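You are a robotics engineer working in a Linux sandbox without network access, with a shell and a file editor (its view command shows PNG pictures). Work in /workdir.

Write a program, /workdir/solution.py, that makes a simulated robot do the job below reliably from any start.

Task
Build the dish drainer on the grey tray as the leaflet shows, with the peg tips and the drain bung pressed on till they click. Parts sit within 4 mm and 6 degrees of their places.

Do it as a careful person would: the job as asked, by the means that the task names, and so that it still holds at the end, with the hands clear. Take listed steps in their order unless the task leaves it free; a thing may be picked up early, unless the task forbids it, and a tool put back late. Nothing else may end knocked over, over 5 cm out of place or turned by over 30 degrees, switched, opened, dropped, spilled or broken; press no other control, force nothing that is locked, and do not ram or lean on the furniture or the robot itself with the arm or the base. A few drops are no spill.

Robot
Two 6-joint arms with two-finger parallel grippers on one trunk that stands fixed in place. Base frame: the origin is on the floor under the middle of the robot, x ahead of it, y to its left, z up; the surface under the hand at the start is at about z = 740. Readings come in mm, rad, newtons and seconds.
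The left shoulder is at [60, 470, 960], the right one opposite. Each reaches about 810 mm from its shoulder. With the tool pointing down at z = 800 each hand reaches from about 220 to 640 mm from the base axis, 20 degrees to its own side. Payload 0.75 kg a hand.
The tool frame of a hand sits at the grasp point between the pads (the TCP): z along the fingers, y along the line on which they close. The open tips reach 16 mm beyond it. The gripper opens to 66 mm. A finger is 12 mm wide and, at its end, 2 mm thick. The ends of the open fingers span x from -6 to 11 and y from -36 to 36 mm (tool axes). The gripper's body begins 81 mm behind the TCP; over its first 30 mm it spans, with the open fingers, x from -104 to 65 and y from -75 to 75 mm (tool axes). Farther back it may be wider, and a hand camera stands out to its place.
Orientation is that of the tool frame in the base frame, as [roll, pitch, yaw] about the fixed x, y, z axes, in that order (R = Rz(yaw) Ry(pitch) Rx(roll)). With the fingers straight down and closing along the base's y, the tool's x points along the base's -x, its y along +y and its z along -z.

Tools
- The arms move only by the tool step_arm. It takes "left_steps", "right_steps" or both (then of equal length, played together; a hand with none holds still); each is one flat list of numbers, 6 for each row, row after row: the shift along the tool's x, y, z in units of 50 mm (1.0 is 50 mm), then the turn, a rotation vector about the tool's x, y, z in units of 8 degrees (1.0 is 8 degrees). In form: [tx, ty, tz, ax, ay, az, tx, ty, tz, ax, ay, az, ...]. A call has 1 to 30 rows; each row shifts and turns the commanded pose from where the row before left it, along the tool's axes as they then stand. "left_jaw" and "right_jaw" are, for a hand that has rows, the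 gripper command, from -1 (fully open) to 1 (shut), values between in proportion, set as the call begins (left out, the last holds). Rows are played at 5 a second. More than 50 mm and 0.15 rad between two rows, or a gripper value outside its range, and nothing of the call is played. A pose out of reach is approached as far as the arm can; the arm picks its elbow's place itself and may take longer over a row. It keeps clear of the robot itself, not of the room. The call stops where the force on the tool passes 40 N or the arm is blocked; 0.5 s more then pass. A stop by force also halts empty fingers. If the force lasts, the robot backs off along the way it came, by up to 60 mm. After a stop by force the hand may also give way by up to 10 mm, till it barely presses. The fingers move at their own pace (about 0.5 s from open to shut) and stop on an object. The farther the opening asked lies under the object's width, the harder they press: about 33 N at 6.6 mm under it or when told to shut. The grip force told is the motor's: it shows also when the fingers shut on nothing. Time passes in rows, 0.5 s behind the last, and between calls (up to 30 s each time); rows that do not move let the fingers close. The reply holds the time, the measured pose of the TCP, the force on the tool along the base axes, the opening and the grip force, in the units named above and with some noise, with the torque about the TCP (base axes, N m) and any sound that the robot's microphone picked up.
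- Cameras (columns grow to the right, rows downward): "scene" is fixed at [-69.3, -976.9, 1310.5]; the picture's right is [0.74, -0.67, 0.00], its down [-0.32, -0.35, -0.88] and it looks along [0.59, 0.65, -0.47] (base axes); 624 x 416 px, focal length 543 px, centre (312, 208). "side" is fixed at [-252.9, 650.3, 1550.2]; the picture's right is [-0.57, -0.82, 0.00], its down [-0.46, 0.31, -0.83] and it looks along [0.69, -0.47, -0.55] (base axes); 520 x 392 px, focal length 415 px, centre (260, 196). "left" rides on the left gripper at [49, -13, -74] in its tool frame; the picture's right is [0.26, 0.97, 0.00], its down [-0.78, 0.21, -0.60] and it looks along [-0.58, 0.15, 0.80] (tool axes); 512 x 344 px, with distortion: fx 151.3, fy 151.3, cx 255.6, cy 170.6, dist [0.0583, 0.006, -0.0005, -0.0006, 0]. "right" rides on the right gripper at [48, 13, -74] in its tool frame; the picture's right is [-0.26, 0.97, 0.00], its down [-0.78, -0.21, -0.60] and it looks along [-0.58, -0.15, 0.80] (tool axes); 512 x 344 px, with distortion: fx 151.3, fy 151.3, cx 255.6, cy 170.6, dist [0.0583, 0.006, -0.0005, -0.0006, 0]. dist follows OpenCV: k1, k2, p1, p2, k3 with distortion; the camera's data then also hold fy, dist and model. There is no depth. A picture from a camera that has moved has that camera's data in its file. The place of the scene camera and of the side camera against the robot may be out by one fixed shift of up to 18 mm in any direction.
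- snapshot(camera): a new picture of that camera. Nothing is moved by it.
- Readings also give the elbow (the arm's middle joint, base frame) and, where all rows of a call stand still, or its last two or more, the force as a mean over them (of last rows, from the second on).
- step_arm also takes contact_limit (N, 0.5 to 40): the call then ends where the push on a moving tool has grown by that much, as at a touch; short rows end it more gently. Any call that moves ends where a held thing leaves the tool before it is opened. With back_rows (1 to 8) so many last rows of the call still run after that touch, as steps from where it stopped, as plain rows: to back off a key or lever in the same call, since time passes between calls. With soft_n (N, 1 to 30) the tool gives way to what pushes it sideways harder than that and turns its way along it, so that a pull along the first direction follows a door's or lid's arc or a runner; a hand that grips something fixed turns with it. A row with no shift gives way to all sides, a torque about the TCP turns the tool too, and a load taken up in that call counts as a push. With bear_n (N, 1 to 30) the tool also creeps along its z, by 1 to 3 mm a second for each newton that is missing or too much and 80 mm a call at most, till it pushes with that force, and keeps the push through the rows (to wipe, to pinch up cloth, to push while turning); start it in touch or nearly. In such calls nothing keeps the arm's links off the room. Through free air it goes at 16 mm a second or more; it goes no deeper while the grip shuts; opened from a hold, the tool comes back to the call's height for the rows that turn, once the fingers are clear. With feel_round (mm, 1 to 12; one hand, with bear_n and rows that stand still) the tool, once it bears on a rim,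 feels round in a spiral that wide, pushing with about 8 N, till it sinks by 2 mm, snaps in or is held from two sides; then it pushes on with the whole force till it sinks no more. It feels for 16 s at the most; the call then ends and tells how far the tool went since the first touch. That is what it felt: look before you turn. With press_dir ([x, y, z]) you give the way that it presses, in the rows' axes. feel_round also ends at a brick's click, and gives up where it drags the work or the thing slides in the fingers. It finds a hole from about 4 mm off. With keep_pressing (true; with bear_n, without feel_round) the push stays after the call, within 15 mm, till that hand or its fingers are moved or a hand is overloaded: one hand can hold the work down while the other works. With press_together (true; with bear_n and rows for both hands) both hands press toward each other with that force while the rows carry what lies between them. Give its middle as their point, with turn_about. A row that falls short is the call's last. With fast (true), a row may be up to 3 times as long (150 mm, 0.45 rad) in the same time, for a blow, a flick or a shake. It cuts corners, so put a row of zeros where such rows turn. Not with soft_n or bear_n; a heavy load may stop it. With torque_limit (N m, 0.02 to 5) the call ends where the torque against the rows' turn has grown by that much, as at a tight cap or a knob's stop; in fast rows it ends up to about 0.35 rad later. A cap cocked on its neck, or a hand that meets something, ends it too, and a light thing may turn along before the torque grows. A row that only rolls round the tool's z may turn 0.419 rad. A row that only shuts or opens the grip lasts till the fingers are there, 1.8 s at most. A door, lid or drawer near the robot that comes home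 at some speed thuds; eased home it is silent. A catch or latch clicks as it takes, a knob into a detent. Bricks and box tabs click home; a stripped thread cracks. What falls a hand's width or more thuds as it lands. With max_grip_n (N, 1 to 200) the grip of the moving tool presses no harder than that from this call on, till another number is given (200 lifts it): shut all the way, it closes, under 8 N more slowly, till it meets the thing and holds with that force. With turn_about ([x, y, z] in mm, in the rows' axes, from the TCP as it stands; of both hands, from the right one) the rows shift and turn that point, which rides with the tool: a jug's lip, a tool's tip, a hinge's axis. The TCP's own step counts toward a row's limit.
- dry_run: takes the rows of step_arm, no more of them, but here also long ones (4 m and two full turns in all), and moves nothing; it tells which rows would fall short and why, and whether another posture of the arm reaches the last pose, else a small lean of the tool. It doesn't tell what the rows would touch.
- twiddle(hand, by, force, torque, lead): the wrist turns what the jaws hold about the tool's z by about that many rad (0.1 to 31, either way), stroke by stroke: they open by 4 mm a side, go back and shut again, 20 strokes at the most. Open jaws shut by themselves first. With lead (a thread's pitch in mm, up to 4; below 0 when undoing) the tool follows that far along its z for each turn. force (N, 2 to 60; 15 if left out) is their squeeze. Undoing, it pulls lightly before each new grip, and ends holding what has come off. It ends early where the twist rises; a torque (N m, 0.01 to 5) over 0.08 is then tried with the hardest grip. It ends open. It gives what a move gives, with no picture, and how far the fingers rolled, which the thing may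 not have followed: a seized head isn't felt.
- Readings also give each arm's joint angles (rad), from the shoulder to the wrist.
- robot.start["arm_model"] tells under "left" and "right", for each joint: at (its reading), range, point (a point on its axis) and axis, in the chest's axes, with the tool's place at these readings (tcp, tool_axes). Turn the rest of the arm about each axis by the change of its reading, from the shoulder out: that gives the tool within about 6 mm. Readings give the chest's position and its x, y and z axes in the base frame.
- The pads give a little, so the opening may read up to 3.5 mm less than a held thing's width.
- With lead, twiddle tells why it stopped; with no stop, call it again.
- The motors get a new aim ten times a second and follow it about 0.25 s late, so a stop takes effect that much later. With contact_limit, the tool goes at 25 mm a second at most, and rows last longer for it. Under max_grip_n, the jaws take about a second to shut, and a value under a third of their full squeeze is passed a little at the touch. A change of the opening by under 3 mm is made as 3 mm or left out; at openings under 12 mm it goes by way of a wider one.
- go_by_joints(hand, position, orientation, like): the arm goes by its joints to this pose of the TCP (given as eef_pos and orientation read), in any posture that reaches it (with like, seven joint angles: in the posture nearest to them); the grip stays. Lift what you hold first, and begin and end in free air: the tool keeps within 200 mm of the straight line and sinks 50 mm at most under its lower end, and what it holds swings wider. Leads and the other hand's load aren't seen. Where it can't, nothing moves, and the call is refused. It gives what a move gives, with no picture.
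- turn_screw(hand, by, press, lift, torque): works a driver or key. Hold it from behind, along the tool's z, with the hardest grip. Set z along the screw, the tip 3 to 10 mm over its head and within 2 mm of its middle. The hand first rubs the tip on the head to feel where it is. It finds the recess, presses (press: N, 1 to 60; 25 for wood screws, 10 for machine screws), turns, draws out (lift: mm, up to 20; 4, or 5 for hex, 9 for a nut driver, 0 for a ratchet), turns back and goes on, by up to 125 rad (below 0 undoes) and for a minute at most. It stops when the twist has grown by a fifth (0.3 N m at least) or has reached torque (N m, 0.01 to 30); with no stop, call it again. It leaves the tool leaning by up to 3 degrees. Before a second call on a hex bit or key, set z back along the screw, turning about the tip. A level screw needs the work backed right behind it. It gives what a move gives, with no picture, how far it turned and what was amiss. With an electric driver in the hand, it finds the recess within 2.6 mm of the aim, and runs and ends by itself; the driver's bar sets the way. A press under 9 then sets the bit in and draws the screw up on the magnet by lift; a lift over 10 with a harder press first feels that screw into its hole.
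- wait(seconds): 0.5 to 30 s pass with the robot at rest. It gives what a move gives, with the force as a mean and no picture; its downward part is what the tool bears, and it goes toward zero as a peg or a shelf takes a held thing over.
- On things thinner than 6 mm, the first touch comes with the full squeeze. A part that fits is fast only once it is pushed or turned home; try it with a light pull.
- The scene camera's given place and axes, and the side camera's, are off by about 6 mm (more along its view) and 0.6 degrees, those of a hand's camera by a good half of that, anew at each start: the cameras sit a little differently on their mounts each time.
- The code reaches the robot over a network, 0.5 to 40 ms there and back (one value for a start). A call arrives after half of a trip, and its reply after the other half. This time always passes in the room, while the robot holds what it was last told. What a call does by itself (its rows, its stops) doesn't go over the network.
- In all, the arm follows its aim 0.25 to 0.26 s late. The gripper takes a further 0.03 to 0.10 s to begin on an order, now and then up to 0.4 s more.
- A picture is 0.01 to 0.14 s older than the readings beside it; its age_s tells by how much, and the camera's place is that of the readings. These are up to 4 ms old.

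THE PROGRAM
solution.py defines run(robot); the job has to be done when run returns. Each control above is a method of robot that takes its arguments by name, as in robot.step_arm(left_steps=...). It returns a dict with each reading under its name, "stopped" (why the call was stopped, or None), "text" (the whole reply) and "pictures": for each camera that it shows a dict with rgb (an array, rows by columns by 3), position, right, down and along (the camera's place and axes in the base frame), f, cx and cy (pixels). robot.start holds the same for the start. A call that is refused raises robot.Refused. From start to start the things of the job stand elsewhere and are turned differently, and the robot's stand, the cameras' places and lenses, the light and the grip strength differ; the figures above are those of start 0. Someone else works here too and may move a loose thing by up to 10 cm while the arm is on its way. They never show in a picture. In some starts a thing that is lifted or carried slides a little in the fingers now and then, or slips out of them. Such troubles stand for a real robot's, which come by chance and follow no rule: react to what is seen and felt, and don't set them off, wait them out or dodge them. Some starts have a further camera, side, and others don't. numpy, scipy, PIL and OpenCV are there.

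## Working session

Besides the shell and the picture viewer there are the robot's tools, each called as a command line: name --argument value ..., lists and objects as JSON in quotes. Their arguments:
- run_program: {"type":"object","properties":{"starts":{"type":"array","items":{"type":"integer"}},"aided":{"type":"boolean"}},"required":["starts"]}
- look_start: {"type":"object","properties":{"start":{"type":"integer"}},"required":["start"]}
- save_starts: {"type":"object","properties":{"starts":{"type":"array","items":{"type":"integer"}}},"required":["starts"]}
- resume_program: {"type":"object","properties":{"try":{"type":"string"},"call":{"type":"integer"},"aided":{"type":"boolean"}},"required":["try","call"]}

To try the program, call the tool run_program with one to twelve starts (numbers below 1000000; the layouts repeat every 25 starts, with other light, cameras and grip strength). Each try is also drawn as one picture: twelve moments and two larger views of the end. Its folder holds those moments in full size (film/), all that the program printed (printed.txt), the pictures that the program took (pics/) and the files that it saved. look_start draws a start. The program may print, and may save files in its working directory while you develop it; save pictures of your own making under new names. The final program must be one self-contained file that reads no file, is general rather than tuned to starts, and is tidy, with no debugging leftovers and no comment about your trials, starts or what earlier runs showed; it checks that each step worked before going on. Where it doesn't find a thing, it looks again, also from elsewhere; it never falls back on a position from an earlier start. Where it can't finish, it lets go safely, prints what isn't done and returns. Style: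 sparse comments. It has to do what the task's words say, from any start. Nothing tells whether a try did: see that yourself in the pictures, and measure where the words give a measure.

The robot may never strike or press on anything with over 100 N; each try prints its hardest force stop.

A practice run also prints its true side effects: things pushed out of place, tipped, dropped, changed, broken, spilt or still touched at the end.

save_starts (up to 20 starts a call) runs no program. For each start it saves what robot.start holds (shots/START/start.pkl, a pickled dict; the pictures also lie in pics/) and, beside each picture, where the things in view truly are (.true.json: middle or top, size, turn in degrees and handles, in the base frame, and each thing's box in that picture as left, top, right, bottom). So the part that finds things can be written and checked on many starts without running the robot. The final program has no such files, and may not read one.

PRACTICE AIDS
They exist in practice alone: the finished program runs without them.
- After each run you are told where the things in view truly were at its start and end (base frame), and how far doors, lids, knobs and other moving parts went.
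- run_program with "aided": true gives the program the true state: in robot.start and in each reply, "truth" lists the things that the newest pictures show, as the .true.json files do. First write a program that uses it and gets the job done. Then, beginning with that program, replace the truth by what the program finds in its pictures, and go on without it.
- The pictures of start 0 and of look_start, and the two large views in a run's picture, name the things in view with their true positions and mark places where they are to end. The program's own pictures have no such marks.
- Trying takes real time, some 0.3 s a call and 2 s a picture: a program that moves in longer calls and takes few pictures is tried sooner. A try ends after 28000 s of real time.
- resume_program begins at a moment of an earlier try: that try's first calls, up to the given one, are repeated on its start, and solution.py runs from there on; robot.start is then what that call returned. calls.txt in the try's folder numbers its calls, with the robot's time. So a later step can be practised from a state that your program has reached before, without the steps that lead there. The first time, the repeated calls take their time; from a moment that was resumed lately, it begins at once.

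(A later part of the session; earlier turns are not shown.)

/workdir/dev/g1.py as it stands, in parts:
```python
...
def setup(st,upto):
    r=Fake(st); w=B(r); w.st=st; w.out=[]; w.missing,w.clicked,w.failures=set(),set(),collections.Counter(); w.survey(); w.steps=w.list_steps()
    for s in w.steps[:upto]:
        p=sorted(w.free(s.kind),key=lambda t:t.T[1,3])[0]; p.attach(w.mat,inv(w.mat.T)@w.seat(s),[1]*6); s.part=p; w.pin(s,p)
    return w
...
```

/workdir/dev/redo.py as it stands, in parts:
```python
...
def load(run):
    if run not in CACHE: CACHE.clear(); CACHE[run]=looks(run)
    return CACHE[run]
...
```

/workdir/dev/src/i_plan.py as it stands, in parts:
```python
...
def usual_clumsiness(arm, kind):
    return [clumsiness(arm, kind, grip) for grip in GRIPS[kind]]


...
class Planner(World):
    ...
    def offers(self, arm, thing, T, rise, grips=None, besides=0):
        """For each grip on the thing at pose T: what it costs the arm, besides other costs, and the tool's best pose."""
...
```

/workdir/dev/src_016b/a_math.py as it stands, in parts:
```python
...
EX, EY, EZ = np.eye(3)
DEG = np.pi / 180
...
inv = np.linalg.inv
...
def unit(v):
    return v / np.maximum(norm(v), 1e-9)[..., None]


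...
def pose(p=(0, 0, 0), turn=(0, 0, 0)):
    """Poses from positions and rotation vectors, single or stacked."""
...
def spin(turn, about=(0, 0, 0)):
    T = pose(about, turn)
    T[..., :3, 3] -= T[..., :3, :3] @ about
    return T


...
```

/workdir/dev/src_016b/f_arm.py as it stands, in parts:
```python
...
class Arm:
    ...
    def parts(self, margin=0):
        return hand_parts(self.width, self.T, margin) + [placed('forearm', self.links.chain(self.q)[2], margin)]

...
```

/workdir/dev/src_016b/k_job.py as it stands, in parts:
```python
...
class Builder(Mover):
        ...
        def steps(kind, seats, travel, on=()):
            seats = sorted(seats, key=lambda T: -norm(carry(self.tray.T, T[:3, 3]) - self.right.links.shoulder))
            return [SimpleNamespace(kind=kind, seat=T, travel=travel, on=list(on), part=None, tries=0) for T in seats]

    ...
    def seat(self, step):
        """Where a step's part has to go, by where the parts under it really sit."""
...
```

```bash
cd /workdir; sed -n 118,241p dev/src/b_shapes.py; cat dev/src/g_solid.py; python - <<'E'
import json
t=json.load(open('shots/19/pics/000_scene.true.json'))
for x in (t if isinstance(t,list) else t.get('things',t)): print({k:v for k,v in x.items() if k!='box'})
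E
```

```text
    s.probes = np.vstack([s.probes, s.marks[:, :4] * [1, 1, 1, 0]])
    return s


def rail_shape(tint, length, width, height, holes):
    s = Shape(tint)
    s.box((-length / 2, -width / 2, 0), (length / 2, width / 2, height), (50, 5, 4))
    for x, radius in holes:
        s.ring((x, 0, height), radius, 14, wall=-1)
    return s


def bench_shape(mat, holder):
    """The green mat, the packing block on it, or both; from the middle of the hoops."""
    s = Shape(PALE)
    if mat:
        s.rounded((D.mat_x0, D.mat_y0), (D.mat_x1, D.mat_y1), 15, 0, (55, 145), crease=BRIGHT, outline=GREEN)
    if holder:
        s.box((D.ho_x0, -D.ho_y, 0), (D.ho_x1, D.ho_y, D.ho_z), (40, 40, 4))
    if holder and not mat:
        for x, y in itertools.product((-D.hoop_w, D.hoop_w), range(-85, 86, 34)):
            s.ring((x, y, D.ho_z), 3.3, 10, wall=-1)
        for y in (-65, 0, 65):
            s.ring((-126, y, D.ho_z), 6.3, 16, wall=-1)
    return s


def hoop_shape():
    s = Shape(ANY)
    bend = [(D.hoop_w - D.hoop_c * (1 - np.cos(a)), D.hoop_z - D.hoop_c * (1 - np.sin(a))) for a in np.linspace(0, np.pi / 2, 5)]
    half = [(D.hoop_w, 2)] + bend
    path = half + [(-x, z) for x, z in half[::-1]]
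    for (x0, z0), (x1, z1) in zip(path, path[1:]):
        s.rod((x0, 0, z0), (x1, 0, z1), D.hoop_r, 24 if np.hypot(x1 - x0, z1 - z0) > 20 else 4)
    for x in (-D.hoop_w, D.hoop_w):
        s.ring((x, 0, 0.6), 1.9, 8, up=-1, crease=ANY)
        s.probe(np.array([x, 0, 3]), np.array([x, 0, 4]), D.hoop_r, 5)
    return s


def stack_shape(tint, *steps):
    """A round thing from its steps: bottom, top, and the radius at each of the two."""
    s = Shape(tint)
    for z0, z1, r0, r1 in steps:
        count, inner = int(r0 * 1.2) + 16, ANY if z0 else None
        s.rod((0, 0, z0), (0, 0, z1), (r0 + r1) / 2, int((z1 - z0) / 3) + 1, inner)
        s.ring((0, 0, z0), r0, count, up=-1, crease=LIT, outline=inner)
        s.ring((0, 0, z1), r1, count, crease=LIT, outline=inner)
    return s


def finger_shape(side):
    """From the pad's plane; it looks toward -y if side is 1."""
    s, flip = Shape(DARK), np.array([1, side, 1])
    tip, heel, back, knee = np.array([(D.fax, 0, D.faz), (D.fbx, 0, D.fbz), (D.ffx, D.ffy, -60), (D.fox, D.foy, -38)]) * flip
    thick = EY * side * D.fay
    s.hull([tip, heel, back, knee, tip + thick, heel + thick, flip * (18.7, 5.7, -40), flip * (-20, 25, -60)])
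    s.hull([flip * (x, y, z) for x, z in ((18.7, -39), (25, -44), (27.5, -51), (25, -58), (19.5, -61), (-19, -60)) for y in (6, 24)])
    s.hull([flip * c for c in itertools.product((-20, 19.5), (7, 25), (-81, -60))])
    for a, b, out, count in ((tip + thick, blend_points(tip + thick, knee, 0.55), EY * side + EX, 16), (tip, heel, EZ, 4),
                             (heel, blend_points(heel, back, 0.85), -EX - EY * side, 20)):
        eye = np.array([48, -side * 20, -74]) - a
        along = unit(b - a) * np.sign(np.cross(b - a, eye) @ out)
        s.mark(a + (b - a) * (np.arange(count)[:, None] + 0.5) / count, along, unit(eye), unit(eye), 0, norm(b - a) / count, DARK, DARK)
    return s


def blocks_shape(spacing, *blocks):
    s = Shape(ANY)
    for spans in blocks:
        s.hull(list(itertools.product(*spans)), spacing)
    return s


def room_shape():
    """The table, the mat and the leaflet, from the middle of the hoops."""
    s = blocks_shape(1e4, ((-330, 600), (-1200, 1200), (-60, TABLE_Z - MAT_Z)), ((D.mat_x0, D.mat_x1), (D.mat_y0, D.mat_y1), (-20, 0)))
    s.hull([(x, y, z) for x, z in ((115, -10), (400, -10), (255, 280), (400, 280)) for y in (-480, 50)], 1e4)
    return s


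def blend_points(a, b, share):
    return a + (b - a) * share


def make_shapes():
    cup = stack_shape(COOL, (0, 72, 28, 28))
    cup.ring((0, 0, 72), D.cup_ri, 40, wall=-1)
    tip = stack_shape(RED, (0, D.tip_z, D.tip_r, D.tip_r), (D.tip_z, 16, D.tip_r1, D.tip_r2))
    tip.ring((0, 0, 0), D.tip_ri, 20, up=-1, wall=-1)
    bung = stack_shape(DARK, (0, D.bung_z, D.bung_r, D.bung_r), (D.bung_z, D.bung_h, D.bung_r2, D.bung_r2))
    bung.ring((0, 0, 0), D.bung_ri, 20, up=-1, wall=-1)
    peg = stack_shape(ANY, (0, D.peg_h, D.peg_r, D.peg_r))
    peg.marks[peg.marks[:, 2] == 0, 15] = WARM
    return {
        'bench': bench_shape(True, True), 'mat': bench_shape(True, False), 'holder': bench_shape(False, True),
        'tray': tray_shape(), 'hoop': hoop_shape(), 'peg': peg, 'cup': cup, 'tip': tip, 'bung': bung,
        'hoop rail': rail_shape(PALE, 230, 22, 22, [(x, D.hole) for x in range(-85, 86, 34)] + [(x, D.pinhole) for x in (-D.hp, D.hp)]),
        'peg rail': rail_shape(WARM, 260, 26, 24, [(x, D.peghole) for x in (-85, 0, 85)] + [(x, D.pinhole) for x in (-D.pp, D.pp)]),
        'strainer': stack_shape(ANY, (0, D.str_t, 24, 24), (D.str_t, D.knob_z, D.str_r, D.str_r), (D.knob_z, D.knob_z2, D.knob_r, D.knob_r)),
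        'finger+': finger_shape(1), 'finger-': finger_shape(-1), 'room': room_shape(),
        'stand': blocks_shape(1e4, ((-200, 195), (-660, 660), (600, 840))),
        'forearm': blocks_shape(40, ((-42, 42), (-45, 45), (-30, 300))),
        'palm': blocks_shape(25, ((-36, 27), (-78, 78), (-120, -79)), ((-110, -30), (-28, 28), (-160, -100)),
                             ((20, 68), (-32, 32), (-100, -65)), ((-42, 42), (-45, 45), (-245, -120)))}


SHAPES = make_shapes()


def squeezed(kind, share):
    """The shape of a soft round thing that is pressed along y to that share of its width."""
    shape = copy.deepcopy(SHAPES[kind])
    shape.marks[:, [1, 4, 12]] *= share
    shape.rods[:, 6] *= share
    return shape


def placed(kind, T, margin=0):
    return SimpleNamespace(T=T, shape=SHAPES[kind], margin=margin)


def hand_parts(opening, T=np.eye(4), margin=0):
    return [placed(kind, T @ pose(EY * side * opening / 2), margin) for kind, side in (('palm', 0), ('finger+', 1), ('finger-', -1))]
class Solid:
    """Some placed shapes as one body, for telling how far it is from others."""

    def __init__(self, things):
        rods, planes, probes = [np.zeros((0, 7))], [], [np.zeros((0, 4))]
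        for thing in things:
            T, shape = thing.T, thing.shape
            rods.append(np.c_[carry(T, shape.rods[:, :3]), carry(T, shape.rods[:, 3:6]), shape.rods[:, 6]])
            planes += [hull @ inv(T) for hull in shape.hulls]
            probes.append(np.c_[carry(T, shape.probes[:, :3]), shape.probes[:, 3]])
        rods, self.probes = np.vstack(rods), np.vstack(probes).astype(np.float32)
        self.centres, self.radii = ((rods[:, :3] + rods[:, 3:6]) / 2).astype(np.float32), rods[:, 6].astype(np.float32)
        self.halves, self.axes = norm(rods[:, :3] - self.centres).astype(np.float32), unit(rods[:, :3] - self.centres).astype(np.float32)
        self.planes = np.vstack(planes + [[0, 0, 0, 999]]).astype(np.float32)
        self.firsts = np.cumsum([0] + [len(hull) for hull in planes])

    def distance(self, points):
        points = points.astype(np.float32)
        result = np.maximum.reduceat(self.planes[:, :3] @ points.T + self.planes[:, 3:], self.firsts).min(0)
        if len(self.radii):
            along = points @ self.axes.T - dot(self.centres, self.axes)
            square = dot(points, points)[:, None] - 2 * points @ self.centres.T + dot(self.centres, self.centres) - along ** 2
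            result = np.minimum(result, np.maximum(np.sqrt(np.abs(square)) - self.radii, np.abs(along) - self.halves).min(1))
        return result

    def gap(self, other, T):
        """The distance to another solid that is carried by T."""
        theirs, ours = carry(T, other.probes[:, :3]), self.probes
        ours = ours[((ours[:, :3] > theirs.min(0) - 30) & (ours[:, :3] < theirs.max(0) + 30)).all(1)]
        return min((self.distance(theirs) - other.probes[:, 3]).min(),
                   (other.distance(carry(inv(T), ours[:, :3])) - ours[:, 3]).min(initial=99))
{'name': 'drainer tray', 'centre': [465.0, -61.0, 761.0], 'size': [320.0, 220.0, 22.0], 'yaw': 3.0, 'tilt': 0, 'foot_top_z': [750.0, 772.0]}
{'name': 'hoop rail', 'centre': [470.0, -315.0, 761.0], 'size': [230.0, 22.0, 22.0], 'yaw': 0.0, 'tilt': 0, 'foot_top_z': [750.0, 772.0]}
{'name': 'hoop rail', 'centre': [397.0, -249.0, 761.0], 'size': [230.0, 22.0, 22.0], 'yaw': 180.0, 'tilt': 0, 'foot_top_z': [750.0, 772.0]}
{'name': 'peg rail', 'centre': [470.0, -429.0, 762.0], 'size': [260.0, 26.0, 24.0], 'yaw': 0.0, 'tilt': 0, 'foot_top_z': [750.0, 774.0]}
{'name': 'plate hoop', 'centre': [556.0, 285.0, 800.0], 'size': [6.0, 103.0, 91.0], 'yaw': -90.0, 'tilt': 0, 'foot_top_z': [754.0, 845.0]}
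{'name': 'plate hoop', 'centre': [556.0, 251.0, 800.0], 'size': [6.0, 103.0, 91.0], 'yaw': -90.0, 'tilt': 0, 'foot_top_z': [754.0, 845.0]}
{'name': 'plate hoop', 'centre': [556.0, 217.0, 800.0], 'size': [6.0, 103.0, 91.0], 'yaw': -90.0, 'tilt': 0, 'foot_top_z': [754.0, 845.0]}
{'name': 'plate hoop', 'centre': [556.0, 183.0, 800.0], 'size': [6.0, 103.0, 91.0], 'yaw': -90.0, 'tilt': 0, 'foot_top_z': [754.0, 845.0]}
{'name': 'plate hoop', 'centre': [556.0, 149.0, 800.0], 'size': [6.0, 103.0, 91.0], 'yaw': -90.0, 'tilt': 0, 'foot_top_z': [754.0, 845.0]}
{'name': 'plate hoop', 'centre': [556.0, 115.0, 800.0], 'size': [6.0, 103.0, 91.0], 'yaw': -90.0, 'tilt': 0, 'foot_top_z': [754.0, 845.0]}
{'name': 'glass peg', 'centre': [430.0, 265.0, 813.0], 'size': [12.0, 12.0, 118.0], 'yaw': -90.0, 'tilt': 0, 'foot_top_z': [754.0, 872.0]}
{'name': 'glass peg', 'centre': [430.0, 200.0, 813.0], 'size': [12.0, 12.0, 118.0], 'yaw': -90.0, 'tilt': 0, 'foot_top_z': [754.0, 872.0]}
{'name': 'glass peg', 'centre': [430.0, 135.0, 813.0], 'size': [12.0, 12.0, 118.0], 'yaw': -90.0, 'tilt': 0, 'foot_top_z': [754.0, 872.0]}
{'name': 'cutlery cup', 'centre': [319.0, -498.0, 786.0], 'size': [56.0, 56.0, 72.0], 'yaw': 56.0, 'tilt': 0, 'foot_top_z': [750.0, 822.0]}
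{'name': 'lift out strainer', 'centre': [502.0, -491.0, 795.0], 'size': [48.0, 48.0, 90.0], 'yaw': -166.0, 'tilt': 0, 'foot_top_z': [750.0, 840.0]}
{'name': 'peg tip', 'centre': [325.0, 262.0, 759.0], 'size': [20.0, 20.0, 18.0], 'yaw': 52.0, 'tilt': 0, 'foot_top_z': [750.0, 768.0]}
```

```bash
cd /workdir/dev; cat > g6.py <<'E'
from g1 import *
for st in map(int,sys.argv[1:]):
    w=setup(st,15); s=w.steps[15]; b=w.parts('bung')[0]; L=w.tray.local.copy(); T0=w.tray.T
    print('layout',st,T0[:3,3],w.seat(s)[:3,3])
    for turn in (0,-10,-20,-25,10,20):
        row=[]
        for d in (0,20,40,60,80):
            arm=w.right; way=unit((arm.links.shoulder-w.seat(s)[:3,3])*[1,1,0])
            w.tray.local=inv(w.mat.T)@pose(way*d)@spin(EZ*turn*DEG,T0[:3,3])@T0
            c=min(w.offers(a,b,w.seat(s),20,None,usual_clumsiness(a,'bung'))[0].min() for a in w.arms)
            row.append(c); w.tray.local=L
        print(turn,np.round(row))
E
python g6.py 19 1 13 23 18
```

```text
layout 19 [465. -61. 750.] [585. -27. 755.]
0 [1000. 1000. 1000.    3.    2.]
-10 [1000. 1000.    6.    2.    2.]
-20 [1000.   11.    3.    2.    1.]
-25 [12.  6.  2.  2.  1.]
10 [1000. 1000. 1000.    9.    2.]
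20 [1000. 1000. 1000. 1000.    4.]
layout 1 [ 476. -207.  750.] [ 601. -201.  755.]
0 [2. 1. 1. 1. 0.]
-10 [1. 1. 1. 0. 0.]
-20 [1. 1. 1. 0. 0.]
-25 [1. 1. 0. 0. 0.]
10 [2. 1. 1. 1. 0.]
20 [3. 2. 1. 1. 0.]
layout 13 [ 440. -194.  750.] [ 561. -164.  755.]
0 [1. 1. 1. 0. 0.]
-10 [1. 1. 0. 0. 0.]
-20 [1. 1. 0. 0. 0.]
-25 [1. 1. 0. 0. 0.]
10 [1. 1. 1. 0. 0.]
20 [2. 1. 1. 0. 0.]
layout 23 [ 513. -181.  750.] [485. -59. 755.]
0 [10.  2.  1.  1.  0.]
-10 [1000.    8.    2.    1.    0.]
-20 [1000. 1000.    5.    2.    1.]
-25 [1000. 1000.    9.    2.    1.]
10 [2. 1. 1. 1. 1.]
20 [1. 1. 0. 0. 0.]
layout 18 [ 437. -250.  750.] [ 411. -128.  755.]
0 [0. 0. 0. 0. 0.]
-10 [0. 0. 0. 0. 0.]
-20 [0. 0. 0. 0. 0.]
-25 [0. 0. 0. 0. 0.]
10 [0. 0. 0. 0. 0.]
20 [0. 0. 0. 0. 0.]
```

```bash
cd /workdir; sed -n 18,118p dev/src/b_shapes.py; F=1 python dev/ov2.py 016_153:40r 016_153:60r 016_153:582r 016_163:70r
```

```text
    def middle(self):
        return (self.probes[:, :3].min(0) + self.probes[:, :3].max(0)) / 2

    @property
    def size(self):
        return np.ptp(self.probes[:, :3], axis=0).max()

    def probe(self, a, b, radius, spacing):
        """Balls along a line, by which the thing's distance from others is taken."""
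        points = np.linspace(a, b, int(norm(b - a) / spacing) + 2)
        self.probes = np.unique(np.vstack([self.probes, np.c_[points, np.full(len(points), radius)].round(2)]), axis=0)

    def mark(self, points, along, face, other, radius, length, crease, outline):
        columns = [np.broadcast_to(v, points.shape) for v in (points, along, face, other)]
        rest = np.tile([radius, length, crease, self.tint if outline is None else outline], (len(points), 1))
        self.marks = np.vstack([self.marks, np.hstack(columns + [rest])])

    def line(self, a, b, face, other, count, crease=ANY, outline=None):
        a, b = np.array(a, float), np.array(b, float)
        along = unit(np.cross(face, other))
        share = (np.arange(count)[:, None] + 0.5) / count
        self.mark(a + (b - a) * share, along, face, other, 0, norm(b - a) / count, crease, outline)

    def ring(self, centre, radius, count, up=1, wall=1, crease=BRIGHT, outline=None, arc=(0, 2 * np.pi)):
        """A round edge of a face that looks up or down; its wall looks outward (1) or inward (-1)."""
        angle = arc[0] + (np.arange(count) + 0.5) / count * (arc[1] - arc[0])
        out = np.c_[np.cos(angle), np.sin(angle), np.zeros(count)]
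        other = out if wall > 0 else EZ * up
        self.mark(centre + radius * out, np.cross(EZ * up, out * wall), EZ * up, other, 0,
                  radius * (arc[1] - arc[0]) / count, crease, outline)

    def rod(self, a, b, radius, count, outline=None):
        a, b = np.array(a, float), np.array(b, float)
        self.rods = np.vstack([self.rods, np.r_[a, b, radius]])
        if radius < 6.5 and norm(b - a) > 8:
            self.probe(a + unit(b - a) * radius, b - unit(b - a) * radius, radius, 5)
        else:
            for angle in np.linspace(0, FULL, int(radius / 2) + 5, endpoint=False):
                out = radius * np.array([np.cos(angle), np.sin(angle), 0])
                self.probe(a + out, b + out, 0, 20)
        for side in (1, -1) if count else ():
            points = a + (b - a) * (np.arange(count)[:, None] + 0.5) / count
            self.mark(points, side * unit(b - a), 0, 0, radius, norm(b - a) / count, ANY, outline)

    def hull(self, corners, spacing=20):
        corners = np.array(corners, float)
        planes = np.unique(ConvexHull(corners).equations.round(4), axis=0)
        self.corners.append(corners)
        self.hulls.append(planes)
        touching = np.abs(corners @ planes[:, :3].T + planes[:, 3]) < 0.05
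        for i, j in itertools.combinations(range(len(corners)), 2):
            if (touching[i] & touching[j]).sum() > 1:
                self.probe(corners[i], corners[j], 0, spacing)

    def box(self, low, high, counts):
        self.hull(list(itertools.product(*zip(low, high))))
        for (i, j, k), si, sj in itertools.product(((2, 1, 0), (2, 0, 1), (0, 1, 2)), (0, 1), (0, 1)):
            a = np.array(low, float)
            a[i], a[j] = (low, high)[si][i], (low, high)[sj][j]
            b = a.copy()
            b[k] = high[k]
            self.line(a, b, np.eye(3)[i] * (2 * si - 1), np.eye(3)[j] * (2 * sj - 1), counts[k], LIT)

    def rounded(self, low, high, radius, z, counts, **style):
        (x0, y0), (x1, y1) = np.add(low, radius), np.subtract(high, radius)
        corners = np.array([(x1, y1, z), (x0, y1, z), (x0, y0, z), (x1, y0, z)], float)
        for i, out in enumerate((EY, -EX, -EY, EX)):
            self.ring(corners[i], radius, 4, arc=(i * np.pi / 2, (i + 1) * np.pi / 2), **style)
            self.line(corners[i] + out * radius, corners[(i + 1) % 4] + out * radius, EZ, out, counts[i % 2], **style)


class D:
    floor, rim_z, rim_x, rim_y, rim_r = 5, 15, 160, 110, 17.4
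    pin_r, pin_top, pin_z, pin_h = 4.2, 3, 17, 22
    hx, hy0, hy1, hp, py, pp = -36, -76, 20, 104, 80, 118
    ring_x, ring_y, ring_r, ring_ri, ring_z = 118, -58, 32.2, 28.7, 18
    boss_x, boss_y, boss_r, boss_ri, boss_z = 122, 28, 8, 4, 13.3
    pinhole, hole, peghole = 4.63, 3.2, 6.2
    ho_x0, ho_x1, ho_y, ho_z = -147.4, 64.8, 104, 22
    mat_x0, mat_x1, mat_y0, mat_y1 = -250.3, 77.5, -749, 129.5
    hoop_w, hoop_z, hoop_c, hoop_r = 48, 88, 23.3, 3
    peg_r, peg_top = 6, 5.2
    tip_r, tip_z, tip_r1, tip_r2, tip_ri, peg_h = 10, 11.4, 10, 8, 6.3, 117.3
    cup_ri, str_t, str_r, knob_r, knob_z, knob_z2 = 25, 4, 3.9, 8.1, 78.7, 87.6
    bung_r, bung_z, bung_r2, bung_h, bung_ri = 12, 11, 5.9, 21.2, 8.3
    fax, faz, fbx, fbz, ffx, ffy, fox, foy, fay = 4.7, 16.4, -4.7, 14.7, -29.4, 7.6, 16.8, 24.3, 2.3


def tray_shape():
    s = Shape(COOL)
    s.rounded((-D.rim_x, -D.rim_y), (D.rim_x, D.rim_y), D.rim_r, D.rim_z, (50, 34), crease=BRIGHT)
    s.hull(list(itertools.product((-156, 156), (-106, 106), (0, D.floor))))
    pins = [(D.hx + g * D.hp, y) for g in (-1, 1) for y in (D.hy0, D.hy1)] + [(g * D.pp, D.py) for g in (-1, 1)]
    for x, y in pins:
        s.rod((x, y, D.floor), (x, y, D.pin_z), D.pin_r, 5, ANY)
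        s.ring((x, y, D.pin_h), D.pin_top, 10, outline=BRIGHT)
    s.ring((D.ring_x, D.ring_y, D.ring_z), D.ring_r, 60, outline=BRIGHT)
    s.ring((D.ring_x, D.ring_y, D.ring_z), D.ring_ri, 56, wall=-1)
    s.ring((D.boss_x, D.boss_y, D.boss_z), D.boss_r, 20, outline=BRIGHT)
    s.ring((D.boss_x, D.boss_y, D.boss_z), D.boss_ri, 12, wall=-1)
    s.probes = np.vstack([s.probes, s.marks[:, :4] * [1, 1, 1, 0]])Traceback (most recent call last):
  File "/workdir/dev/ov2.py", line 5, in <module>
    r,n=a.split(':'); s,log,L=looks(glob.glob('runs/'+r.replace('_','_start'))[0]); d=not n.endswith('r'); n=max(k for k in L if k<=int(n.rstrip('r')))
                                                                                                             ~~~^^^^^^^^^^^^^^^^^^^^^^^^^^^^^^^^^^^^^^^
ValueError: max() iterable argument is empty
```

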